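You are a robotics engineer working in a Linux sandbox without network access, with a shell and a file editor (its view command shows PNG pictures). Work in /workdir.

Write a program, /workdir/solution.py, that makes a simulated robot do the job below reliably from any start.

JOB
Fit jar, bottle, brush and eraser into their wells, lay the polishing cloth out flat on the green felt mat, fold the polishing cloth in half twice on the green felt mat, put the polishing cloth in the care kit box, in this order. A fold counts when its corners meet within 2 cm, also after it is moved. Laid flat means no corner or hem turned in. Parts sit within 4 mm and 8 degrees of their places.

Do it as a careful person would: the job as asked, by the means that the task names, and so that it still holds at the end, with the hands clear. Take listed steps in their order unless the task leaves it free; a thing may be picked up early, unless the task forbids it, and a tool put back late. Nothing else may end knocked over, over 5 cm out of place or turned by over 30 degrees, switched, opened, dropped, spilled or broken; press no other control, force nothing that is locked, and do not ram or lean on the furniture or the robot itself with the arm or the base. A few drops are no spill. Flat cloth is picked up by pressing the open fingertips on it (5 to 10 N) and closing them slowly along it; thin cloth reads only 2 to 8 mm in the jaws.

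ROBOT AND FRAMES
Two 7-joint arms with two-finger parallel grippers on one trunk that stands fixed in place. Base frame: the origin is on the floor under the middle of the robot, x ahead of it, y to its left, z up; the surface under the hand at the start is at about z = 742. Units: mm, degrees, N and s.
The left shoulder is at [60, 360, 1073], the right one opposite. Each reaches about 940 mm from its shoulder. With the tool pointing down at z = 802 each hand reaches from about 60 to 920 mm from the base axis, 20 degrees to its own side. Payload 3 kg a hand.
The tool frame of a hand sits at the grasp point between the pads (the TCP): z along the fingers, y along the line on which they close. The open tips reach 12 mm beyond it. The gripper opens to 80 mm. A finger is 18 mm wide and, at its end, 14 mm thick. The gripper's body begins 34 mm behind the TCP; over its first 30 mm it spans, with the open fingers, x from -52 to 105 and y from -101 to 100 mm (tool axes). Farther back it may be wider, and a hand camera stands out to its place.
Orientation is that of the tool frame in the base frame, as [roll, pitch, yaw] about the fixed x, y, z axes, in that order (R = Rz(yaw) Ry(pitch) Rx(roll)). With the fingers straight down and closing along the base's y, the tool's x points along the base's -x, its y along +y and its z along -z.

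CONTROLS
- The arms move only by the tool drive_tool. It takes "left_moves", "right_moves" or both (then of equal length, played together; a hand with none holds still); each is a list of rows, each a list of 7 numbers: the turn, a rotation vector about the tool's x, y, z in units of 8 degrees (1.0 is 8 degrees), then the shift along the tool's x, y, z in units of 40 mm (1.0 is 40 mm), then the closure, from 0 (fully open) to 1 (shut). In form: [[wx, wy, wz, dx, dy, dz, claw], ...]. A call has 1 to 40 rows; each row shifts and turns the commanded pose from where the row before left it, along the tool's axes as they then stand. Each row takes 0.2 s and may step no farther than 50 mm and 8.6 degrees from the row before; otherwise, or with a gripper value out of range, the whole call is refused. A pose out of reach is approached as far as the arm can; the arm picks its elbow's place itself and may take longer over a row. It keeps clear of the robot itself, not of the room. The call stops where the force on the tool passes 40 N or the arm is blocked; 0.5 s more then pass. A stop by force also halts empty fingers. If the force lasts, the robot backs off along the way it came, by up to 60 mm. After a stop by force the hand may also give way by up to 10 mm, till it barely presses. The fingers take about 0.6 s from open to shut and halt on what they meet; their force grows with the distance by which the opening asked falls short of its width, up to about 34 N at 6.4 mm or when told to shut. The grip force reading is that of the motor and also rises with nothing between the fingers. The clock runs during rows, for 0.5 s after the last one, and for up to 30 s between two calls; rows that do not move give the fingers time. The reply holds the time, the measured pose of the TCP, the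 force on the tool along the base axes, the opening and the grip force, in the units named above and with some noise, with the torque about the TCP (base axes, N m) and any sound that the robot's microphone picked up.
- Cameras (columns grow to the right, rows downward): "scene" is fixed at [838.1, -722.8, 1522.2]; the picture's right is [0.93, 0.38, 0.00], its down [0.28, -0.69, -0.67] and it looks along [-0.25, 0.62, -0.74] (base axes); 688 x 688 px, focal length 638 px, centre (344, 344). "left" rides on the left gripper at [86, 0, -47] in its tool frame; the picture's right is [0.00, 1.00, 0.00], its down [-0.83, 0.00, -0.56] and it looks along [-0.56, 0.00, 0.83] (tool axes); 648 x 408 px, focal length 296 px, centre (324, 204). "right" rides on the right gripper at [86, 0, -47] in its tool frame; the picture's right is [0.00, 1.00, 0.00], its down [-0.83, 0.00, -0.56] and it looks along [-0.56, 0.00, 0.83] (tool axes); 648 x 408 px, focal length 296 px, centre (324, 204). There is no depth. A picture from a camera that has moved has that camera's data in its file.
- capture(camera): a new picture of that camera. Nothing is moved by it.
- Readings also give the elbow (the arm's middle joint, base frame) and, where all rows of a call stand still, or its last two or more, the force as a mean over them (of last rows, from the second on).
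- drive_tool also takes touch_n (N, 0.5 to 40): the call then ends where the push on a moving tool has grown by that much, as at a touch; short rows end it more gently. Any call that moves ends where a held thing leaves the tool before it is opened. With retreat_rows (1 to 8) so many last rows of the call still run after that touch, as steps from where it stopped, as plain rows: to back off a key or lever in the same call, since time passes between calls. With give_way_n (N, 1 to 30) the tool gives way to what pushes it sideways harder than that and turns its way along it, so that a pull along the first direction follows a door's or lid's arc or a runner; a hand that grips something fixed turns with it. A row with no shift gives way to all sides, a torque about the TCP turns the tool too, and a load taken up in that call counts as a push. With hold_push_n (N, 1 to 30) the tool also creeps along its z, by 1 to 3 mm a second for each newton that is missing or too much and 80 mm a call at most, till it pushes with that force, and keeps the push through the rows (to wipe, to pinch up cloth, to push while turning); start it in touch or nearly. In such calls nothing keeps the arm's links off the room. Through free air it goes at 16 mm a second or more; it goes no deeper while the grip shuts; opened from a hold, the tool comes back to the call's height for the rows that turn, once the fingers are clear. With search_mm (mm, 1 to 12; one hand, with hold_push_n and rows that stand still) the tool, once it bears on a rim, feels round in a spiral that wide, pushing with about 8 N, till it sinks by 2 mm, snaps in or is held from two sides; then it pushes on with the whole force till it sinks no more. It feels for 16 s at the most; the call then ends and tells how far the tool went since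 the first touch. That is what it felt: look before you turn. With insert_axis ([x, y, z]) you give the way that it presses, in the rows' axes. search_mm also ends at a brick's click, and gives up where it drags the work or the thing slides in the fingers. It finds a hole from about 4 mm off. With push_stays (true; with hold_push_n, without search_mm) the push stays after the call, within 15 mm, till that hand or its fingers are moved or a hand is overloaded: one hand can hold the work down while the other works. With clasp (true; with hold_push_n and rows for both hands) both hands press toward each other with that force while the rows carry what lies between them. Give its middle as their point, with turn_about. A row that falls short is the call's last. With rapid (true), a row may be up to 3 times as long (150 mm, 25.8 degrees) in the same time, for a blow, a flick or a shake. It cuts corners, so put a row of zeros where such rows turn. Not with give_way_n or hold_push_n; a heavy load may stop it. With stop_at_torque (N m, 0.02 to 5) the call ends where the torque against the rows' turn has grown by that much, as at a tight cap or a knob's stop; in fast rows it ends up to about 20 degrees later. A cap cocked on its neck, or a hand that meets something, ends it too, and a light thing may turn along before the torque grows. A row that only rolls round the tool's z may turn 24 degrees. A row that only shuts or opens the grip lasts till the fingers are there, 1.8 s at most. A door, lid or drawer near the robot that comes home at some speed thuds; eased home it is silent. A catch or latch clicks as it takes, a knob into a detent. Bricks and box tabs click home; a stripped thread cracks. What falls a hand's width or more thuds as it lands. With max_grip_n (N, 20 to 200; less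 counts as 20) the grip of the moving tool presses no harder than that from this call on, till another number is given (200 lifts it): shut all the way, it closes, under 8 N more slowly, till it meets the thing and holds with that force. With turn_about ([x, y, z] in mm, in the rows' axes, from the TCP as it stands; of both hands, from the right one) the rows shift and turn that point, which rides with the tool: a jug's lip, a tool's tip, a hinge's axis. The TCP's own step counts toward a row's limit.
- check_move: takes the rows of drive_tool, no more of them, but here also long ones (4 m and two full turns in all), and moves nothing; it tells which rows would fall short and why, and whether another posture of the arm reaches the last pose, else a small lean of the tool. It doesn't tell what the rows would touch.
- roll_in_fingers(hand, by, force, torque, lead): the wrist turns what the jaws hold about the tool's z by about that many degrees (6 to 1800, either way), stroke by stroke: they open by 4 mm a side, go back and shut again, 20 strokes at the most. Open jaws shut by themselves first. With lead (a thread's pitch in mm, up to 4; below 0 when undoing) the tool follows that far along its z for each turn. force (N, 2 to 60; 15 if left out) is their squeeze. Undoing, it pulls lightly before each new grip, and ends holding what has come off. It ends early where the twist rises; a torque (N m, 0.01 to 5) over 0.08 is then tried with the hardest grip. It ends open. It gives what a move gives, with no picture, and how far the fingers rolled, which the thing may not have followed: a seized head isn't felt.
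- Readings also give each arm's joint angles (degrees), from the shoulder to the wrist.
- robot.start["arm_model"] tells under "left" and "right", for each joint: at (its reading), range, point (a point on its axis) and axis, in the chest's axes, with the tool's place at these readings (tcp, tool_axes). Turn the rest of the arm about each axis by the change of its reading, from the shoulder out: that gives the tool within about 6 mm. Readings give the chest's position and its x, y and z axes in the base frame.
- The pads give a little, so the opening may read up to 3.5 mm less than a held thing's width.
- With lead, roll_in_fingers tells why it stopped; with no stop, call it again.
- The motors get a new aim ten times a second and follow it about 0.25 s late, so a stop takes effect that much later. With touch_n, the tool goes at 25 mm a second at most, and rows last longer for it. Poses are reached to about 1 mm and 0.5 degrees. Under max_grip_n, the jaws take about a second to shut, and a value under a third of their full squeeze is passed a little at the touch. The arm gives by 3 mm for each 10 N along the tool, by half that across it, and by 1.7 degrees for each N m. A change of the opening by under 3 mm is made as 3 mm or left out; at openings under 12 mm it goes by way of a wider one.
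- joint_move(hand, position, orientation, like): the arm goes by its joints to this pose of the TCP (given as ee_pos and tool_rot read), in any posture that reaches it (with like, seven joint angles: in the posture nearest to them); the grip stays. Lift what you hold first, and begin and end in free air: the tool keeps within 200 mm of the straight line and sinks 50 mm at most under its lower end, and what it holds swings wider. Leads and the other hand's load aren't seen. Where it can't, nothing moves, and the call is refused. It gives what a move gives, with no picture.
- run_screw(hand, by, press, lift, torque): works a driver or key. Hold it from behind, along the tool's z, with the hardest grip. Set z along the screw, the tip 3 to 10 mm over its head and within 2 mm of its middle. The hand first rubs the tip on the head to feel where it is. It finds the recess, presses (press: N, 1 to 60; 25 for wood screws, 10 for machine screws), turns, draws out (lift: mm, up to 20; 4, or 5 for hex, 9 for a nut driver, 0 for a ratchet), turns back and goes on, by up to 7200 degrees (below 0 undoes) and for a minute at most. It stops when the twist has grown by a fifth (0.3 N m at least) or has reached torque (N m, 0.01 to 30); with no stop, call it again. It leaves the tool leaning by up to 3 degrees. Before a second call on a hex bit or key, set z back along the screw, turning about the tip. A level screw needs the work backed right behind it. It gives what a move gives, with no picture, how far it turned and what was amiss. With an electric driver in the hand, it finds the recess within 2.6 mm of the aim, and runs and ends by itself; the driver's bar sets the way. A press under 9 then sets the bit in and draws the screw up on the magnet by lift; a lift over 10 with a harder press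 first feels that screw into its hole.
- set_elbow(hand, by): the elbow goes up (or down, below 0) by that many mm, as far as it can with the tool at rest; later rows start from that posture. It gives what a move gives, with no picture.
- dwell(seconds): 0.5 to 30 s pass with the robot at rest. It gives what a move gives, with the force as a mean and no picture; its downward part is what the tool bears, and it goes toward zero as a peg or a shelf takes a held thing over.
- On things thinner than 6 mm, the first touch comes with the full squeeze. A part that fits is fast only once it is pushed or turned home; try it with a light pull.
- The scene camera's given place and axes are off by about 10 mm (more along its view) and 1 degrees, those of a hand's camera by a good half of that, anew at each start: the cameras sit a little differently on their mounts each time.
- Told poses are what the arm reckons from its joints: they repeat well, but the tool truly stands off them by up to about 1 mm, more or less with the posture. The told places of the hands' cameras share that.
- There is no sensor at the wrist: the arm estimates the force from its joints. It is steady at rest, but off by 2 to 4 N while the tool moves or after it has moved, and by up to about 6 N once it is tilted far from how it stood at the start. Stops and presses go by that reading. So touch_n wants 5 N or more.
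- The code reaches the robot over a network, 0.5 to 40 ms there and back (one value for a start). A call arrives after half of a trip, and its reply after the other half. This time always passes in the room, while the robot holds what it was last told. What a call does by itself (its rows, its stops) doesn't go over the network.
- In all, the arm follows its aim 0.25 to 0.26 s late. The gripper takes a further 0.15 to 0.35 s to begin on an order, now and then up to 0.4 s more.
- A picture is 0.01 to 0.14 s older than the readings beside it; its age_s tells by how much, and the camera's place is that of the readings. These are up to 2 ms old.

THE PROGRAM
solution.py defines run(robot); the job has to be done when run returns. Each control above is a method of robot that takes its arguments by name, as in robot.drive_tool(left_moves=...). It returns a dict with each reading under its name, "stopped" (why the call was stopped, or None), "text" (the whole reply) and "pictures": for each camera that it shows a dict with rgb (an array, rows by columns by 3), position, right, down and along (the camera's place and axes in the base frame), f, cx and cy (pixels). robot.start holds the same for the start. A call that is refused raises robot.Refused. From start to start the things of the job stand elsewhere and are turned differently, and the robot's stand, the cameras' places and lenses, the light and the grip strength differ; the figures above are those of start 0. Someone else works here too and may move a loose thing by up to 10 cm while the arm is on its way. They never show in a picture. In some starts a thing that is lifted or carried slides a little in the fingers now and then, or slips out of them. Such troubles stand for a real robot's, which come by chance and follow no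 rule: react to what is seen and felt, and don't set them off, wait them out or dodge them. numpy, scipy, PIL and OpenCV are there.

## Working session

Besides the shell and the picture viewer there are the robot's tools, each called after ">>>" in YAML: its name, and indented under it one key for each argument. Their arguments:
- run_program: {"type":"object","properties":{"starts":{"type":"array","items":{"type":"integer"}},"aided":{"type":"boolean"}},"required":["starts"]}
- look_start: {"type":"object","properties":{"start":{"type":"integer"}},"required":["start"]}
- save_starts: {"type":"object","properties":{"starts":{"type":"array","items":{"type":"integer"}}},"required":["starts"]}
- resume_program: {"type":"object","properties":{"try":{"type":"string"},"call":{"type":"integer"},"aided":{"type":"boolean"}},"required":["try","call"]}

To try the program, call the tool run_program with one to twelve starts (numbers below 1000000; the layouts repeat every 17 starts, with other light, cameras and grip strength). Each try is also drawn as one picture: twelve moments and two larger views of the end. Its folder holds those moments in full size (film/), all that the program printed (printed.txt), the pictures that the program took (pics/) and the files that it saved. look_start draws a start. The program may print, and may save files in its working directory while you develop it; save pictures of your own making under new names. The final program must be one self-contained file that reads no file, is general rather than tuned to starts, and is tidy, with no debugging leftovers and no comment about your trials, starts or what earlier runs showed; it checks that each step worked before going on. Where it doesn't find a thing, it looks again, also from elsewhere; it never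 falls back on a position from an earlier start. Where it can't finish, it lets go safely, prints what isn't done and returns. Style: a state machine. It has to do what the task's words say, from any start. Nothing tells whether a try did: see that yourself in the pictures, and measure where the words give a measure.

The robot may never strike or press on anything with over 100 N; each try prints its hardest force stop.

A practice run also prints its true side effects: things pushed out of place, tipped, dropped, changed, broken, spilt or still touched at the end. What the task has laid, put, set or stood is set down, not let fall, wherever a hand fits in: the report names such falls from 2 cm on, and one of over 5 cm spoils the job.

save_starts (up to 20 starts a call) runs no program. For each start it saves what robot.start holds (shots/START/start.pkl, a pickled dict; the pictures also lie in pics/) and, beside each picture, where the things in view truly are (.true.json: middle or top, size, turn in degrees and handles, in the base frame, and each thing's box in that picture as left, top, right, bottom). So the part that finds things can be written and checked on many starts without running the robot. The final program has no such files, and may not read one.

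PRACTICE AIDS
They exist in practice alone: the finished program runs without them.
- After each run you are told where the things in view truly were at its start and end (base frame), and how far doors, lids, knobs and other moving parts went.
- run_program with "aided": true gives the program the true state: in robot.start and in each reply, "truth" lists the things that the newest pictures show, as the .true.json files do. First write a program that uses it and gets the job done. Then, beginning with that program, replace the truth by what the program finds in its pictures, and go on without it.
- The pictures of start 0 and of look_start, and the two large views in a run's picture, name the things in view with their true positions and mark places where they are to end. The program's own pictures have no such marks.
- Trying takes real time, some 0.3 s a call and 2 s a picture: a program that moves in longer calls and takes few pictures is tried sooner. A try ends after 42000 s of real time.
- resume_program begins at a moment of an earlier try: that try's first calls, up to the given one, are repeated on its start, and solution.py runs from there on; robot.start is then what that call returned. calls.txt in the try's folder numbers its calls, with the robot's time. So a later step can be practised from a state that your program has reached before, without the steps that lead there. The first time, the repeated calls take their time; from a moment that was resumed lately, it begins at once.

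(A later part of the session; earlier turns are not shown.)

>>> run_program:
  starts: [2,5,7,11,12,16]
  aided: true

```text
start 2: the program ran to its end; ended at 293 s after 222 calls; force stops 0; side effects: none; picture: runs/057_start2/film.png
truly, at the start (base frame, mm): shoe cream jar middle [651.0, -90.0, 763.0], turned 116.0 degrees; sole wash bottle middle [700.0, 81.0, 788.0], turned -176.0 degrees; polish brush middle [536.0, -148.0, 760.0], turned -88.0 degrees; suede eraser middle [670.0, -206.0, 758.0], turned -46.0 degrees; polishing cloth middle [694.0, 240.0, 753.0], its own corners [[586.0, 324.0, 744.0], [517.0, 210.0, 743.0], [804.0, 189.0, 743.0], [865.0, 286.0, 746.0]], 40% lying open; green felt mat top [710.0, -65.0, 742.0], turned 90.0 degrees; care kit box top [616.0, -370.0, 746.0], turned -90.0 degrees; care kit box middle [655.0, -370.0, 755.0], turned -90.0 degrees
truly, at the end (base frame, mm): shoe cream jar middle [756.0, -303.0, 771.0], turned 146.0 degrees; sole wash bottle middle [758.0, -361.0, 796.0], turned -175.0 degrees; polish brush middle [773.0, -429.0, 768.0], turned -90.0 degrees; suede eraser middle [564.0, -231.0, 751.0], turned -2.0 degrees; polishing cloth middle [694.0, 240.0, 753.0], its own corners [[586.0, 324.0, 744.0], [517.0, 210.0, 743.0], [804.0, 189.0, 743.0], [865.0, 286.0, 746.0]], 40% lying open; green felt mat top [710.0, -65.0, 742.0], turned 90.0 degrees; care kit box top [616.0, -370.0, 746.0], turned -90.0 degrees; number one cube middle [580.0, 490.0, 754.0], turned -96.0 degrees; dune style block middle [580.0, 580.0, 754.0], turned -90.0 degrees; harbour style block middle [642.0, 495.0, 754.0], turned -87.0 degrees; number zero cube middle [642.0, 580.0, 754.0], turned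 -82.0 degrees; care kit box middle [655.0, -370.0, 755.0], turned -90.0 degrees; meadow style block middle [704.0, 580.0, 754.0], turned -88.0 degrees; sale header middle [780.0, 510.0, 781.0], turned -90.0 degrees; header rack middle [780.0, 510.0, 750.0], turned -90.0 degrees
survey choose_part take_part carry_part let_go choose_part inspect_part choose_part take_part carry_part stand_part let_go choose_part inspect_part choose_part take_part carry_part insert_part let_go choose_part take_part carry_part let_go choose_part inspect_part choose_part take_part carry_part stand_part let_go choose_part inspect_part choose_part take_part carry_part insert_part let_go choose_part take_part carry_part let_go choose_part inspect_part choose_part take_part carry_part insert_part let_go choose_part take_part carry_part let_go choose_part inspect_part choose_part take_part Stopped: no hand can take the eraser

start 5: the program ran to its end; ended at 216 s after 169 calls; force stops 0; side effects: none; picture: runs/057_start5/film.png
truly, at the start (base frame, mm): shoe cream jar middle [588.0, 87.0, 763.0], turned 40.0 degrees; sole wash bottle middle [768.0, -9.0, 788.0], turned -25.0 degrees; polish brush middle [497.0, -53.0, 760.0], turned 88.0 degrees; suede eraser middle [638.0, 172.0, 758.0], turned -173.0 degrees; polishing cloth middle [704.0, 322.0, 753.0], its own corners [[604.0, 415.0, 744.0], [526.0, 306.0, 743.0], [809.0, 261.0, 743.0], [877.0, 353.0, 747.0]], 39% lying open; green felt mat top [710.0, 35.0, 742.0], turned 90.0 degrees; care kit box top [616.0, -270.0, 746.0], turned -90.0 degrees; care kit box middle [655.0, -270.0, 755.0], turned -90.0 degrees; number one cube middle [580.0, 590.0, 754.0], turned -96.0 degrees
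truly, at the end (base frame, mm): shoe cream jar middle [758.0, -203.0, 771.0], turned 48.0 degrees; sole wash bottle middle [782.0, -111.0, 759.0], turned -14.0 degrees; polish brush middle [497.0, -53.0, 760.0], turned 88.0 degrees; suede eraser middle [638.0, 172.0, 758.0], turned -173.0 degrees; polishing cloth middle [704.0, 322.0, 753.0], its own corners [[604.0, 415.0, 744.0], [526.0, 306.0, 743.0], [809.0, 261.0, 743.0], [877.0, 353.0, 747.0]], 39% lying open; green felt mat top [710.0, 35.0, 742.0], turned 90.0 degrees; care kit box top [616.0, -270.0, 746.0], turned -90.0 degrees; care kit box middle [655.0, -270.0, 755.0], turned -90.0 degrees
survey choose_part take_part carry_part let_go choose_part inspect_part choose_part take_part carry_part stand_part let_go choose_part inspect_part choose_part take_part carry_part insert_part let_go choose_part take_part carry_part let_go choose_part inspect_part choose_part search_part inspect_part choose_part search_part inspect_part choose_part search_part inspect_part choose_part search_part inspect_part choose_part take_part Stopped: no hand can take the bottle

start 7: the program ran to its end; ended at 444 s after 316 calls; force stops 0; side effects: none; picture: runs/057_start7/film.png
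truly, at the start (base frame, mm): shoe cream jar middle [579.0, 15.0, 763.0], turned 118.0 degrees; sole wash bottle middle [666.0, -115.0, 788.0], turned -130.0 degrees; polish brush middle [592.0, -186.0, 760.0], turned 101.0 degrees; suede eraser middle [764.0, -23.0, 758.0], turned 144.0 degrees; polishing cloth middle [734.0, 223.0, 753.0], its own corners [[631.0, 314.0, 744.0], [555.0, 206.0, 743.0], [839.0, 164.0, 743.0], [907.0, 258.0, 749.0]], 39% lying open; green felt mat top [710.0, -65.0, 742.0], turned 90.0 degrees; care kit box top [616.0, -370.0, 746.0], turned -90.0 degrees; care kit box middle [655.0, -370.0, 755.0], turned -90.0 degrees; harbour style block middle [642.0, 495.0, 754.0], turned -87.0 degrees; number one cube middle [580.0, 490.0, 754.0], turned -96.0 degrees; sale header middle [780.0, 510.0, 781.0], turned -90.0 degrees; header rack middle [780.0, 510.0, 750.0], turned -90.0 degrees
truly, at the end (base frame, mm): shoe cream jar middle [757.0, -303.0, 771.0], turned 125.0 degrees; sole wash bottle middle [757.0, -361.0, 796.0], turned 27.0 degrees; polish brush middle [773.0, -427.0, 768.0], turned -90.0 degrees; suede eraser middle [735.0, -428.0, 766.0], turned 90.0 degrees; polishing cloth middle [734.0, 223.0, 753.0], its own corners [[631.0, 314.0, 744.0], [555.0, 206.0, 743.0], [839.0, 164.0, 743.0], [907.0, 258.0, 749.0]], 39% lying open; green felt mat top [710.0, -65.0, 742.0], turned 90.0 degrees; care kit box top [616.0, -370.0, 746.0], turned -90.0 degrees; number one cube middle [580.0, 490.0, 754.0], turned -96.0 degrees; dune style block middle [580.0, 580.0, 754.0], turned -90.0 degrees; harbour style block middle [642.0, 495.0, 754.0], turned -87.0 degrees; number zero cube middle [642.0, 580.0, 754.0], turned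 -82.0 degrees; care kit box middle [655.0, -370.0, 755.0], turned -90.0 degrees; meadow style block middle [704.0, 580.0, 754.0], turned -88.0 degrees; sale header middle [780.0, 510.0, 781.0], turned -90.0 degrees; header rack middle [780.0, 510.0, 750.0], turned -90.0 degrees
survey choose_part take_part carry_part let_go choose_part inspect_part choose_part take_part carry_part stand_part let_go choose_part inspect_part choose_part take_part carry_part insert_part let_go choose_part take_part carry_part let_go choose_part inspect_part choose_part search_part choose_part take_part choose_part inspect_part choose_part take_part carry_part stand_part let_go choose_part inspect_part choose_part take_part carry_part insert_part let_go choose_part take_part carry_part let_go choose_part inspect_part choose_part take_part carry_part stand_part let_go choose_part inspect_part choose_part take_part carry_part insert_part let_go choose_part take_part carry_part let_go choose_part inspect_part choose_part take_part carry_part stand_part let_go choose_part inspect_part choose_part take_part carry_part insert_part insert_part let_go choose_part study_cloth

start 11: the program ran to its end; ended at 448 s after 331 calls; force stops 1, the hardest at 41 N; side effects: none; picture: runs/057_start11/film.png
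truly, at the start (base frame, mm): shoe cream jar middle [764.0, -85.0, 763.0], turned 102.0 degrees; sole wash bottle middle [612.0, 65.0, 788.0], turned -176.0 degrees; polish brush middle [702.0, -7.0, 760.0], turned -34.0 degrees; suede eraser middle [555.0, 121.0, 758.0], turned -164.0 degrees; polishing cloth middle [719.0, 317.0, 753.0], its own corners [[605.0, 393.0, 744.0], [543.0, 277.0, 743.0], [832.0, 273.0, 743.0], [884.0, 377.0, 748.0]], 39% lying open; green felt mat top [710.0, 35.0, 742.0], turned 90.0 degrees; care kit box top [616.0, -270.0, 746.0], turned -90.0 degrees; care kit box middle [655.0, -270.0, 755.0], turned -90.0 degrees; number one cube middle [580.0, 590.0, 754.0], turned -96.0 degrees; harbour style block middle [642.0, 595.0, 754.0], turned -87.0 degrees
truly, at the end (base frame, mm): shoe cream jar middle [699.0, -274.0, 771.0], turned 102.0 degrees; sole wash bottle middle [610.0, -275.0, 763.0], turned -92.0 degrees; polish brush middle [702.0, -7.0, 760.0], turned -34.0 degrees; suede eraser middle [555.0, 121.0, 758.0], turned -164.0 degrees; polishing cloth middle [719.0, 317.0, 753.0], its own corners [[605.0, 393.0, 744.0], [543.0, 277.0, 743.0], [832.0, 273.0, 743.0], [884.0, 377.0, 748.0]], 39% lying open; green felt mat top [710.0, 35.0, 742.0], turned 90.0 degrees; care kit box top [559.0, -341.0, 746.0], turned -89.0 degrees; number one cube middle [580.0, 590.0, 754.0], turned -96.0 degrees; care kit box middle [598.0, -341.0, 755.0], turned -89.0 degrees; harbour style block middle [642.0, 595.0, 754.0], turned -87.0 degrees; dune style block middle [580.0, 680.0, 754.0], turned -90.0 degrees; number zero cube middle [642.0, 680.0, 754.0], turned -82.0 degrees
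survey choose_part take_part carry_part let_go choose_part inspect_part choose_part take_part carry_part stand_part let_go choose_part inspect_part choose_part take_part carry_part insert_part let_go choose_part take_part carry_part let_go choose_part inspect_part choose_part take_part carry_part let_go choose_part inspect_part choose_part take_part carry_part let_go choose_part inspect_part choose_part search_part inspect_part choose_part take_part choose_part inspect_part choose_part take_part choose_part inspect_part choose_part take_part choose_part inspect_part choose_part take_part choose_part inspect_part choose_part take_part choose_part inspect_part choose_part take_part choose_part inspect_part choose_part take_part choose_part inspect_part choose_part take_part choose_part inspect_part choose_part take_part choose_part inspect_part choose_part take_part choose_part inspect_part choose_part take_part choose_part Stopped: inspect_part does not succeed

start 12: the program ran to its end; ended at 245 s after 192 calls; force stops 0; side effects: none; picture: runs/057_start12/film.png
truly, at the start (base frame, mm): shoe cream jar middle [666.0, 25.0, 763.0], turned -87.0 degrees; sole wash bottle middle [520.0, -205.0, 788.0], turned 9.0 degrees; polish brush middle [651.0, -115.0, 760.0], turned 160.0 degrees; suede eraser middle [566.0, -117.0, 758.0], turned -175.0 degrees; polishing cloth middle [714.0, 209.0, 753.0], its own corners [[621.0, 310.0, 744.0], [534.0, 209.0, 743.0], [813.0, 140.0, 743.0], [889.0, 227.0, 749.0]], 39% lying open; green felt mat top [710.0, -65.0, 742.0], turned 90.0 degrees; care kit box top [616.0, -370.0, 746.0], turned -90.0 degrees; care kit box middle [655.0, -370.0, 755.0], turned -90.0 degrees
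truly, at the end (base frame, mm): shoe cream jar middle [758.0, -304.0, 771.0], turned -93.0 degrees; sole wash bottle middle [758.0, -361.0, 796.0], turned 8.0 degrees; polish brush middle [693.0, -412.0, 760.0], turned -101.0 degrees; suede eraser middle [737.0, -427.0, 772.0], turned -90.0 degrees; polishing cloth middle [714.0, 209.0, 753.0], its own corners [[621.0, 310.0, 744.0], [534.0, 209.0, 743.0], [813.0, 140.0, 743.0], [889.0, 227.0, 749.0]], 39% lying open; green felt mat top [710.0, -65.0, 742.0], turned 90.0 degrees; care kit box top [617.0, -370.0, 746.0], turned -90.0 degrees; number one cube middle [580.0, 490.0, 754.0], turned -96.0 degrees; dune style block middle [580.0, 580.0, 754.0], turned -90.0 degrees; harbour style block middle [642.0, 495.0, 754.0], turned -87.0 degrees; number zero cube middle [642.0, 580.0, 754.0], turned -82.0 degrees; care kit box middle [656.0, -370.0, 755.0], turned -90.0 degrees; meadow style block middle [704.0, 580.0, 754.0], turned -88.0 degrees; sale header middle [780.0, 510.0, 781.0], turned -90.0 degrees; header rack middle [780.0, 510.0, 750.0], turned -90.0 degrees
survey choose_part take_part carry_part let_go choose_part inspect_part choose_part take_part carry_part stand_part let_go choose_part inspect_part choose_part take_part choose_part inspect_part choose_part take_part carry_part insert_part let_go choose_part take_part carry_part let_go choose_part inspect_part choose_part take_part carry_part insert_part let_go choose_part take_part carry_part let_go choose_part take_part carry_part let_go choose_part inspect_part choose_part take_part Stopped: no hand can take the eraser

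start 16: the program ran to its end; ended at 329 s after 253 calls; force stops 0; side effects: none; picture: runs/057_start16/film.png
truly, at the start (base frame, mm): shoe cream jar middle [576.0, -161.0, 763.0], turned -24.0 degrees; sole wash bottle middle [564.0, -26.0, 788.0], turned 89.0 degrees; polish brush middle [755.0, -20.0, 760.0], turned 97.0 degrees; suede eraser middle [730.0, -127.0, 758.0], turned -45.0 degrees; polishing cloth middle [741.0, 130.0, 753.0], its own corners [[636.0, 217.0, 744.0], [563.0, 106.0, 743.0], [849.0, 75.0, 743.0], [914.0, 169.0, 750.0]], 39% lying open; green felt mat top [710.0, -65.0, 742.0], turned 90.0 degrees; care kit box top [616.0, -370.0, 746.0], turned -90.0 degrees; care kit box middle [655.0, -370.0, 755.0], turned -90.0 degrees; number one cube middle [580.0, 490.0, 754.0], turned -96.0 degrees; harbour style block middle [642.0, 495.0, 754.0], turned -87.0 degrees; sale header middle [780.0, 510.0, 781.0], turned -90.0 degrees
truly, at the end (base frame, mm): shoe cream jar middle [757.0, -305.0, 771.0], turned -19.0 degrees; sole wash bottle middle [758.0, -363.0, 796.0], turned 163.0 degrees; polish brush middle [774.0, -428.0, 768.0], turned 90.0 degrees; suede eraser middle [668.0, -384.0, 755.0], turned -133.0 degrees; polishing cloth middle [741.0, 130.0, 753.0], its own corners [[636.0, 217.0, 744.0], [563.0, 106.0, 743.0], [849.0, 75.0, 743.0], [914.0, 169.0, 750.0]], 39% lying open; green felt mat top [710.0, -65.0, 742.0], turned 90.0 degrees; care kit box top [616.0, -370.0, 746.0], turned -90.0 degrees; number one cube middle [580.0, 490.0, 754.0], turned -96.0 degrees; dune style block middle [580.0, 580.0, 754.0], turned -90.0 degrees; care kit box middle [655.0, -370.0, 755.0], turned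 -90.0 degrees; meadow style block middle [704.0, 580.0, 754.0], turned -88.0 degrees; sale header middle [780.0, 510.0, 781.0], turned -90.0 degrees; header rack middle [780.0, 510.0, 750.0], turned -90.0 degrees
survey choose_part take_part carry_part let_go choose_part inspect_part choose_part take_part carry_part stand_part let_go choose_part inspect_part choose_part take_part carry_part insert_part let_go choose_part take_part carry_part let_go choose_part inspect_part choose_part take_part carry_part stand_part let_go choose_part inspect_part choose_part take_part carry_part insert_part let_go choose_part take_part carry_part let_go choose_part inspect_part choose_part take_part carry_part stand_part let_go choose_part inspect_part choose_part take_part carry_part insert_part let_go choose_part take_part carry_part let_go choose_part inspect_part choose_part take_part Stopped: no hand can take the eraser
```

```bash
cd /workdir; python3 t5.py 057; grep -n "DROP\|== \|stopped in\|care kit box \[[0-9]*, -[0-9]*, 755\|bottle" runs/057_start11/trace.txt | uniq -f1 | cut -c1-330 | sed -n '20,75p'
```

```text
start11 jar merit 0.91 [-0.3  0.8  0. ] tilt 90.0 true 90 1.8s
start11 jar merit 0.94 [-0.7  0.6  0.5] tilt 0.0 true 0 1.9s
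start11 bottle merit 0.87 [0.4 0.1 0. ] tilt 90.0 true 90 1.4s
start11 bottle merit 0.86 [-0.  -0.1  0. ] tilt 90.0 true 90 1.3s
start11 bottle merit 0.00 start11 bottle merit 0.90 [0.5 0.2 0. ] tilt 90.0 true 90 1.4s
start12 jar merit 0.87 [0.  1.1 0. ] tilt 90.0 true 90 1.6s
start12 jar merit 0.96 [0.1 0.5 0.5] tilt 0.0 true 0 2.2s
start12 bottle merit 0.77 [-0.5  0.6  0. ] tilt 0.0 true 0 0.9s
start12 eraser merit 0.74 [ 3.9 -0.7  1.4] tilt 88.8 true 18 1.4s
start16 jar merit 0.84 [ 0.2 -0.6  0.5] tilt 8.5 true 8 1.7s
start16 jar merit 0.95 [1.3 0.3 0.5] tilt 0.0 true 0 2.2s
start16 bottle merit 0.87 [1.1 0.4 0. ] tilt 90.0 true 90 1.3s
start16 bottle merit 0.91 [ 0.8 -0.   0. ] tilt 0.0 true 0 1.3s
start16 brush merit 0.69 [ 0.4 -0.3 -1. ] tilt 74.9 true 82 2.0s
start16 brush merit 0.97 [1.  0.1 0. ] tilt 0.0 true 0 2.9s
start16 eraser merit 0.97 [ 0.7 -0.5  0. ] tilt 90.0 true 90 1.7s
_start2 jar merit 0.78 [-0.4  0.2  0.3] tilt 67.9 true 68 1.8s
_start2 jar merit 0.95 [-0.3  1.2  0.5] tilt 0.0 true 0 1.8s
_start2 bottle merit 0.89 [-0.6  0.7  0. ] tilt 90.0 true 90 1.4s
_start2 bottle merit 0.87 [-0.5  0.7  0. ] tilt 0.0 true 0 1.2s
_start2 brush merit 0.90 [-0.6  0.3  0. ] tilt 0.0 true 0 2.3s
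_start2 eraser merit 0.91 [-0.5  0.5  0. ] tilt 90.0 true 90 1.5s
_start5 jar merit 0.88 [ 0.6 -0.5  0. ] tilt 90.0 true 90 1.7s
_start5 jar merit 0.94 [1.2 0.5 0.5] tilt 0.0 true 0 1.8s
_start5 bottle merit 0.51 [20.1 48.2 14.7] tilt 133.2 true 90 1.0s
_start5 bottle merit 0.48 [11.1 38.7 25.9] tilt 140.5 true 90 1.0s
_start7 jar merit 0.82 [-0.8  0.5 -0.5] tilt 8.8 true 8 1.6s
_start7 jar merit 0.96 [-0.3  0.4  0.5] tilt 0.0 true 0 1.7s
_start7 bottle merit 0.00 _start7 bottle merit 0.86 [0.1 0.1 0. ] tilt 90.0 true 90 1.2s
_start7 bottle merit 0.82 [-0.6  0.1  0. ] tilt 0.0 true 0 0.8s
_start7 brush merit 0.79 [-0.8  0.1 -0.7] tilt 27.1 true 28 2.4s
_start7 brush merit 0.92 [-0.8 -0.3  0. ] tilt 0.0 true 0 2.8s
_start7 eraser merit 0.95 [-0.4 -0.3  0. ] tilt 90.0 true 90 1.5s
_start7 eraser merit 0.99 [-1.1  0.8  0. ] tilt 0.0 true 180 1.6s
136:== let_go jar (after call 57)
140:== choose_part jar (after call 59)
142:== inspect_part jar (after call 59)
148:     truth care kit box [655, -270, 755]
160:== choose_part jar (after call 68)
162:== take_part jar (after call 68)
167:     truth care kit box [655, -270, 755]
180:== carry_part jar (after call 77)
183:== insert_part jar (after call 78)
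187:     truth care kit box [655, -270, 755]
190:#82 t=107.3 real 5 n=5 {'touch_n': 7} stopped in row 5 (right hand): the force on the tool changed by as much as was asked; the commanded pose now lies on the row's line, as far along as the tool got | r [757.8, -202.6, 785.9] [179.9, 0.2, -150.0] F[-1.1, -3.2, 1.7] o49.3 g28
192:== let_go jar (after call 82)
198:     truth care kit box [655, -270, 755]
200:== choose_part bottle (after call 85)
202:== take_part bottle (after call 85)
207:     truth care kit box [655, -270, 755]
219:== carry_part bottle (after call 94)
223:   > DROP bottle [ 65.9  61.1 127.8]
225:== let_go bottle (after call 97)
229:     truth sole wash bottle [652, -189, 763]
231:     truth care kit box [655, -270, 755]
233:== choose_part bottle (after call 100)
235:== inspect_part bottle (after call 100)
240:     truth care kit box [655, -270, 755]
252:== choose_part bottle (after call 109)
254:== take_part bottle (after call 109)
259:     truth care kit box [655, -270, 755]
269:     truth sole wash bottle [652, -191, 763]
271:     truth care kit box [656, -275, 755]
273:== carry_part bottle (after call 118)
274:#119 t=159.9 real 24 n=20  stopped in row 20 (right hand): the force on the tool passed its limit at 41 N (the readings are from after the stop); the commanded pose is now the measured one | r [609.8, -267.0, 848.6] [179.3, 45.9, 1.9] F[-1.7, 1.3, 2.5] o45.3 g0 stops so far: 1, the hardest at 41 N
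276:== let_go bottle (after call 119)
280:== choose_part bottle (after call 121)
282:== inspect_part bottle (after call 121)
287:     truth sole wash bottle [617, -268, 763]
289:     truth care kit box [607, -349, 755]
301:== choose_part bottle (after call 130)
303:== take_part bottle (after call 130)
308:     truth care kit box [607, -349, 755]
318:     truth sole wash bottle [618, -270, 763]
320:     truth care kit box [607, -353, 755]
322:== carry_part bottle (after call 139)
325:== let_go bottle (after call 140)
328:== choose_part bottle (after call 141)
330:== inspect_part bottle (after call 141)
335:     truth sole wash bottle [610, -275, 763]
337:     truth care kit box [598, -341, 755]
349:== choose_part bottle (after call 150)
351:== search_part bottle (after call 150)
356:     truth care kit box [598, -341, 755]
358:== inspect_part bottle (after call 153)
363:     truth care kit box [598, -341, 755]
375:== choose_part bottle (after call 162)
377:== take_part bottle (after call 162)
382:     truth care kit box [598, -341, 755]
388:#169 t=237.2 real 5 n=6 {'touch_n': 10} stopped in row 4 (right hand): the force on the tool changed by as much as was asked; the commanded pose now lies on the row's line, as far along as the tool got | r [586.5, -274.1, 782.2] [-180.0, 25.3, 177.8] F[-1.7, -3.0, 2.1] o56.0 g0 stops so far: 1, the hardest at 41 N
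```

```bash
cd /workdir && sed -n '254,276p' runs/057_start11/trace.txt | cut -c1-300; grep "pic.*take_part\|pic.*let_go" runs/057_start11/trace.txt | sed -n '12,24p' | tr '\n' ' '; grep -n "DROP\|== let_go\|truth polish brush\|truth suede" runs/057_start12/trace.txt | tail -20; grep "pic" runs/057_start12/trace.txt | tail -12 | tr '\n' ' '
```

```text
== take_part bottle (after call 109)
#110 t=142.2 real 3 n=1   | r [734.2, -273.1, 910.2] [-179.9, 15.2, -73.6] F[-0.3, -3.3, -0.3] o80.0 g0
#111 t=145.1 real 5 n=12   | r [628.3, -189.1, 889.2] [179.9, -25.0, 0.0] F[0.1, -4.1, -0.9] o56.0 g0
#112 pic 35 right take_part
     truth care kit box [616, -270, 746]
     truth care kit box [655, -270, 755]
#113 t=146.6 real 2 n=4   | r [628.3, -189.7, 799.4] [179.9, -25.0, -0.1] F[-2.9, -2.3, -1.6] o56.0 g0
#114 pic 36 right take_part
     truth care kit box [616, -270, 746]
     truth care kit box [655, -270, 755]
#115 t=147.4 real 1 n=1   | r [628.5, -189.4, 788.1] [179.9, -25.0, -0.1] F[-2.2, -1.6, -0.3] o56.0 g0
#116 t=149.2 real 3 n=6 {'touch_n': 10}  | r [628.4, -189.1, 763.0] [179.9, -25.0, -0.1] F[-1.9, -2.3, -0.8] o56.0 g0
#117 t=154.7 real 20 n=1 {'max_grip_n': 30}  | r [628.5, -189.5, 762.9] [-179.9, -25.0, 0.0] F[-2.3, -3.9, -0.7] o35.2 g27
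#118 pic 37 right take_part
     truth shoe cream jar [757, -207, 771]
     truth sole wash bottle [652, -191, 763]
     truth care kit box [617, -275, 746]
     truth care kit box [656, -275, 755]
   cpu 0.4
== carry_part bottle (after call 118)
#119 t=159.9 real 24 n=20  stopped in row 20 (right hand): the force on the tool passed its limit at 41 N (the readings are from after the stop); the commanded pose is now the measured one | r [609.8, -267.0, 848.6] [179.3, 45.9, 1.9] F[-1.7, 1.3, 2.5] o45.3 g0 stops so far: 1, the hardest at 41 N
   cpu 0.1
== let_go bottle (after call 119)
#88 pic 28 right take_part #90 pic 29 right take_part #94 pic 30 right take_part #100 pic 31 right let_go #112 pic 35 right take_part #114 pic 36 right take_part #118 pic 37 right take_part #133 pic 41 right take_part #135 pic 42 right take_part #139 pic 43 right take_part #165 pic 51 right take_part #167 pic 52 right take_part #181 pic 56 right take_part 7:     truth polish brush [651, -115, 760]
8:     truth suede eraser [566, -117, 758]
82:   > DROP jar [105.  106.8  76.7]
84:== let_go jar (after call 34)
137:== let_go jar (after call 57)
226:== let_go jar (after call 98)
257:   > DROP bottle [ 81.6  16.5 127.7]
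259:== let_go bottle (after call 113)
324:== let_go bottle (after call 145)
356:   > DROP brush [ 51.6 -54.3 147.6]
358:== let_go brush (after call 161)
362:     truth polish brush [685, -407, 760]
391:   > DROP eraser [ 80.5 -58.  129.9]
393:== let_go eraser (after call 178)
397:     truth polish brush [693, -412, 760]
398:     truth suede eraser [737, -427, 772]
#148 pic 44 right let_go #151 pic 45 right take_part #153 pic 46 right take_part #158 pic 47 right take_part #164 pic 48 right let_go #167 pic 49 right take_part #169 pic 50 right take_part #175 pic 51 right take_part #181 pic 52 right let_go #184 pic 53 right inspect_part #187 pic 54 right inspect_part #190 pic 55 right inspect_part 
```

View /workdir/runs/057_start11/film.png

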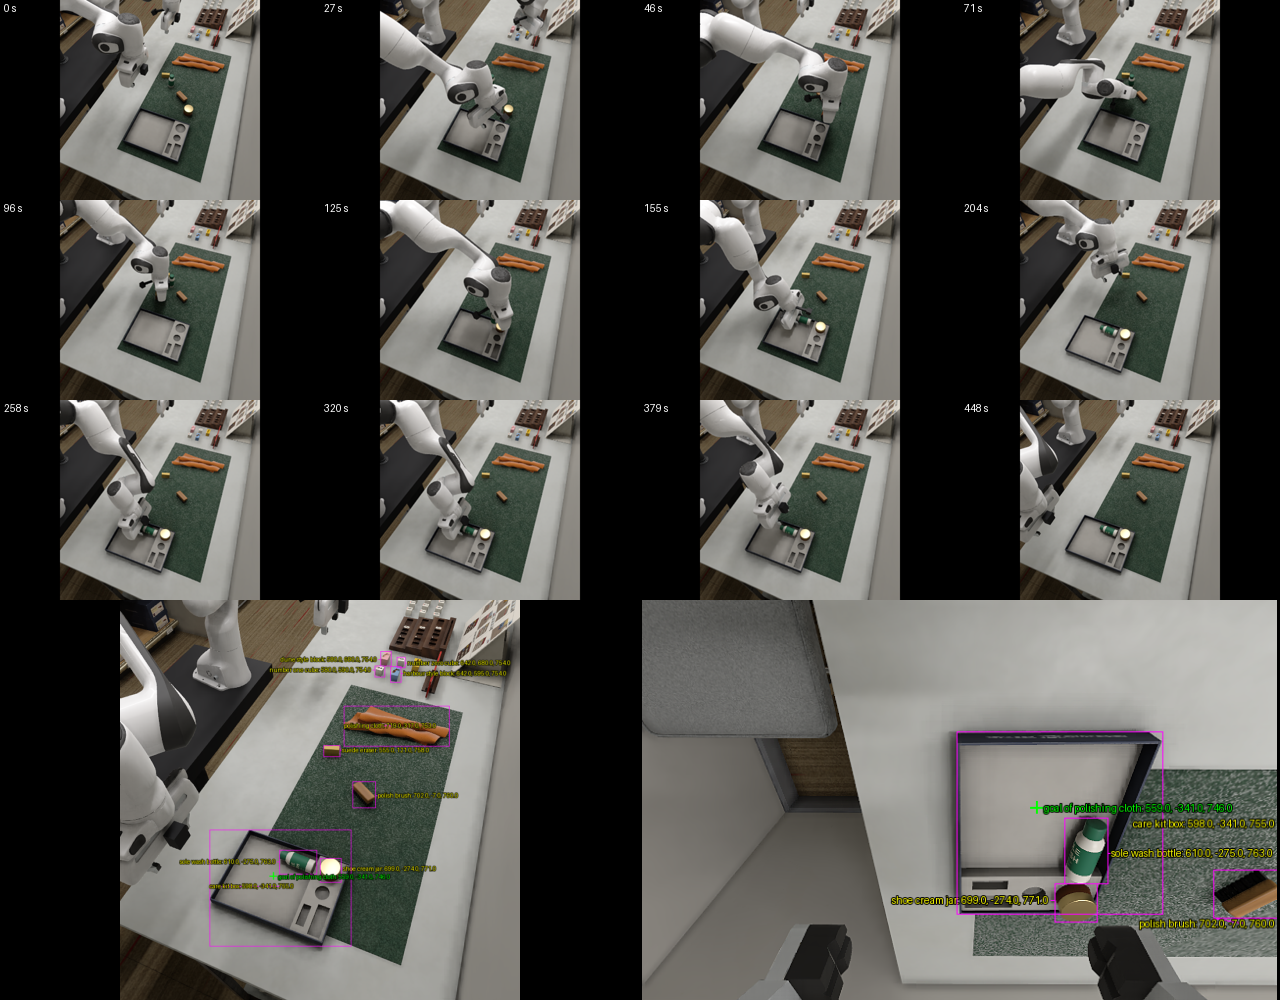

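```bash
cd /workdir; ls; wc -l m_*.py dev*.py; cat build.py
```

```text
__pycache__
build.py
dev.py
dev_drop.py
devjob.py
ed.py
geo.py
lib0.py
m_head.py
m_job.py
m_main.py
m_motion.py
m_plan.py
m_things.py
m_vision.py
mont.py
pics
pk.py
rect.py
runs
shots
solution.py
start0
t1.py
t2.py
t3.py
t4.py
t5.py
t6.py
t7.py
t8.py
t_plan.py
tl.py
tv.py
tv2.py
tv3.py
tv4.py
v
v2.sh
vw.py
zm.py
   13 m_head.py
  347 m_job.py
   24 m_main.py
  168 m_motion.py
  174 m_plan.py
   86 m_things.py
  414 m_vision.py
  174 dev.py
   15 dev_drop.py
   64 devjob.py
 1479 total
"""python3 build.py [dev [resume_run_dir [state]]]"""
import sys,os
names=[n for n in('head','motion','things','plan','vision','fabric','job','cloth','main') if os.path.exists(f'/workdir/m_{n}.py')]
parts=[open(f'/workdir/m_{n}.py').read().strip('\n') for n in names]
src='\n\n\n'.join(parts)+'\n'
if len(sys.argv)>1:
    src+='\n\nRESUME=%r\nSTOP=%r\n'%(sys.argv[2:],os.environ.get('STOP',''))+open('/workdir/devjob.py').read()+''.join(open(f).read() for f in os.environ.get('EXTRA','').split())
open('/workdir/solution.py','w').write(src)
compile(src,'solution.py','exec'); print(len(src.split('\n')),'lines')
```

```bash
cd /workdir; cat m_head.py m_motion.py m_things.py
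```

```text
import math
from collections import Counter
from copy import copy
from dataclasses import dataclass
from functools import cache, cached_property
from itertools import product

import cv2
import numpy as np
from scipy import ndimage
from scipy.optimize import least_squares
from scipy.spatial.transform import Rotation

# ---------------------------------------------------------------------------
# Poses and motion
#
# A pose is [x, y, z, yaw, pitch, roll]. All zero angles: fingers down, closing
# along the base's y, camera on the robot's side. Pitch swings the fingertips
# away from the camera, roll swings them to the left.
# ---------------------------------------------------------------------------

HANDS = ("left", "right")
FINGERS_DOWN = np.diag([-1.0, 1.0, -1.0])
FULL_OPENING = 80.0
TIP_LENGTH = 12.0
TRAVEL_Z = 890.0
UP = np.array([0.0, 0.0, 1.0])


def vec(*values):
    return np.array(values, float)


def unit(v):
    return v / (np.linalg.norm(v, axis=-1, keepdims=True) + 1e-9)


def heading(degrees):
    return vec(math.cos(math.radians(degrees)), math.sin(math.radians(degrees)))


def bearing(v):
    return math.degrees(math.atan2(v[1], v[0]))


def wrap(degrees, period=360.0):
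    return (degrees + period / 2) % period - period / 2


def turned(yaw, pitch=0.0, roll=0.0):
    return Rotation.from_euler("ZYX", [yaw, -pitch, roll], degrees=True).as_matrix()


def tool_axes(pose):
    return turned(*pose[3:]) @ FINGERS_DOWN


def pose_from(position, axes, near_yaw):
    yaw, pitch, roll = Rotation.from_matrix(axes @ FINGERS_DOWN).as_euler("ZYX", degrees=True)
    return vec(*position, near_yaw + wrap(yaw - near_yaw), -pitch, roll)


def raised(pose, by):
    return pose + vec(0, 0, by, 0, 0, 0)


def at_height(pose, z):
    return raised(pose, z - pose[2])


class Arms:
    """Drives both arms through base-frame poses and keeps their last readings."""

    def __init__(self, robot):
        self.robot = robot
        self.reading = robot.start
        self.aim = {hand: np.zeros(6) for hand in HANDS}
        self.aim = {hand: self.pose(hand) for hand in HANDS}
        self.gap = {hand: self.opening(hand) for hand in HANDS}

    def pose(self, hand):
        axes = Rotation.from_euler("xyz", self.reading[hand + "_tool_rot"], degrees=True).as_matrix()
        return pose_from(self.reading[hand + "_ee_pos"], axes, self.aim[hand][3])

    def opening(self, hand):
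        return self.reading[hand + "_opening"]

    def force(self, hand):
        return np.array(self.reading[hand + "_force"], float)

    def rows(self, start, poses, gaps):
        rows = []
        for pose, gap in zip(poses, gaps):
            axes = tool_axes(start)
            turn = Rotation.from_matrix(axes.T @ tool_axes(pose)).as_rotvec(degrees=True) / 8
            shift = axes.T @ (pose[:3] - start[:3]) / 40
            rows.append([*turn.tolist(), *shift.tolist(), float(np.clip(1 - gap / FULL_OPENING, 0, 1))])
            start = pose
        return rows

    def play(self, paths, gaps=None, **options):
        """Runs one pose a row for each hand in paths. Returns why it stopped, or None."""
        count = len(next(iter(paths.values())))
        gaps = {hand: np.broadcast_to((gaps or {}).get(hand, self.gap[hand]), count) for hand in paths}
        for first in range(0, count, 40):
            part = slice(first, first + 40)
            moves = {hand + "_moves": self.rows(self.aim[hand], paths[hand][part], gaps[hand][part])
                     for hand in paths}
            self.reading = self.robot.drive_tool(**moves, **options)
            stopped = self.reading["stopped"] or ("out of reach" in self.reading["text"] and "out of reach")
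            for hand in paths:
                self.aim[hand] = np.array(paths[hand][part][-1], float)
                self.gap[hand] = float(gaps[hand][part][-1])
                if stopped or "hold_push_n" in options:
                    self.aim[hand] = self.pose(hand)
                    self.aim[hand][2] -= 0.3 * max(0.0, self.force(hand)[2])
            if stopped:
                return stopped
        return None

    def move(self, routes, step=45.0, turn=8.0, rest=1, gaps=None, **options):
        """Moves hands along straight legs, in step with each other; routes holds each hand's waypoints."""
        routes = {hand: np.vstack([self.aim[hand], route]) for hand, route in routes.items()}
        paths = {hand: [] for hand in routes}
        for leg in range(len(next(iter(routes.values()))) - 1):
            changes = [route[leg + 1] - route[leg] for route in routes.values()]
            count = max(max(np.linalg.norm(c[:3]) / step, np.linalg.norm(c[3:]) / turn) for c in changes)
            count = math.ceil(count - 1e-6)
            for hand, route in routes.items():
                paths[hand] += list(np.linspace(route[leg], route[leg + 1], count + 1)[1:])
        for hand, path in paths.items():
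            path += [routes[hand][-1]] * (rest if path else max(rest, 1))
        return self.play(paths, gaps, **options)

    def go(self, hand, *waypoints, gap=None, **options):
        return self.move({hand: waypoints}, gaps=None if gap is None else {hand: gap}, **options)

    def travel(self, targets, gaps=None, height=TRAVEL_Z):
        """Brings empty hands to their targets: up, across and down."""
        self.move({hand: [at_height(self.aim[hand], max(self.aim[hand][2], height))] for hand in targets}, step=35)
        for hand in targets:
            self.aim[hand] = self.pose(hand)
        above = {hand: [at_height(pose, max(pose[2], height))] for hand, pose in targets.items()}
        if self.move(above, gaps=gaps):
            self.move(above, gaps=gaps)
        if any(pose[2] < height for pose in targets.values()):
            self.move({hand: [pose] for hand, pose in targets.items()}, step=35)

    def set_gap(self, gaps, rows=1, **options):
        """Opens or shuts fingers evenly over so many rows, with the tools at rest."""
        ramps = {hand: np.linspace(min(self.opening(hand), FULL_OPENING), gap, rows + 1)[1:]
                 for hand, gap in gaps.items()}
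        return self.play({hand: [self.aim[hand]] * rows for hand in gaps}, ramps, **options)

    def home_in(self, hand, pose, point=(0, 0, 0), tolerance=0.4, tries=5):
        """Corrects the aim until a point (tool frame) of the measured pose is over its place at pose."""
        wanted = pose[:3] + tool_axes(pose) @ point
        for _ in range(tries):
            now = self.pose(hand)
            miss = vec(*(wanted - now[:3] - tool_axes(now) @ point), *(pose[3:] - now[3:]))
            if np.linalg.norm(miss[:2]) < tolerance and abs(miss[3]) < 0.4:
                break
            self.go(hand, self.aim[hand] + miss * vec(0.8, 0.8, 0.5, 0.8, 0.3, 0.3), rest=1)
        return np.linalg.norm(miss[:2])


SHOULDERS = {"left": vec(60, 360, 1073), "right": vec(60, -360, 1073)}
WRIST_REACH = 706.0
YAW_RANGE = {"left": (-195.0, 105.0), "right": (-105.0, 195.0)}


def reach_margin(hand, pose):
    """How far (mm) the wrist is from full stretch; negative too where the last joint runs out."""
    along = tool_axes(pose)[:, 2]
    outward = pose[:3] - 207 * along - SHOULDERS[hand]
    wrist = outward - 88 * unit(outward - along * (outward @ along))
    low, high = YAW_RANGE[hand]
    twist = pose[3] - bearing(outward)
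    return min(WRIST_REACH - np.linalg.norm(wrist), 2 * (twist - low), 2 * (high - twist))


# ---------------------------------------------------------------------------
# The things of the job
# ---------------------------------------------------------------------------

MAT_Z = 742.0
MAT_SIZE = (420.0, 900.0)
BOX_SIZE = (286.0, 206.0)
BOX_INSIDE = (282.0, 200.4)
BOX_TOP = 768.0
INSERT_TOP = 764.0
WELL_FLOOR = 750.0
TRAY_FLOOR = 746.0
TRAY_CENTRE = (-39.0, 0.0)
TRAY_SIZE = (200.0, 198.0)
WELL_PLAY = 1.2
UPRIGHT = 5.0


class Frame:
    """Place and orientation of a rigid thing."""

    def __init__(self, origin, axes):
        self.origin, self.axes = np.array(origin, float), axes

    @staticmethod
    def upright(x, y, z, yaw):
        return Frame((x, y, z), turned(yaw))

    @staticmethod
    def of_tool(pose):
        return Frame(pose[:3], tool_axes(pose))

    def __call__(self, points):
        return np.asarray(points, float) @ self.axes.T + self.origin

    def __matmul__(self, other):
        return Frame(self(other.origin), self.axes @ other.axes)

    def inverse(self):
        return Frame(-self.origin @ self.axes, self.axes.T)

    def nudged(self, change):
        """Shifted along (mm) and turned about (degrees) its own axes."""
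        return self @ Frame(change[:3], Rotation.from_rotvec(change[3:6], degrees=True).as_matrix())

    def as_pose(self, near_yaw):
        return pose_from(self.origin, self.axes, near_yaw)

    @property
    def yaw(self):
        return bearing(self.axes[:, 0])

    @property
    def tilt(self):
        return math.degrees(math.acos(min(1.0, self.axes[2, 2])))


@dataclass(frozen=True)
class Part:
    """A part's own frame has its origin in the middle of its foot, x along its length."""
    name: str
    size: tuple
    round: bool
    well: tuple
    grip_height: float
    grip_turn: float
    grip_shifts: tuple
    pitches: tuple

    @property
    def middle(self):
        return vec(0, 0, self.size[2] / 2)

    def span(self, grip):
        """The part's width between the fingers; grip is the tool's frame in the part's."""
        return np.abs(grip.axes[:, 1]) @ self.size

    def seat(self, box):
        return box @ Frame.upright(*self.well, WELL_FLOOR - MAT_Z, 90)


JAR = Part("jar", (50, 50, 43), True, (102, 66), 35, 0, (0,), (0, 10, 20))
BOTTLE = Part("bottle", (34, 34, 92), True, (102, 8), 62, 0, (0,), (0, 10, 20))
BRUSH = Part("brush", (72, 28, 36), False, (118, -58), 33, 0, (-12, -18), (0, 10, 20))
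ERASER = Part("eraser", (50, 18, 32), False, (80, -58), 35, 90, (0,), (28, -30))
PARTS = (JAR, BOTTLE, BRUSH, ERASER)
```

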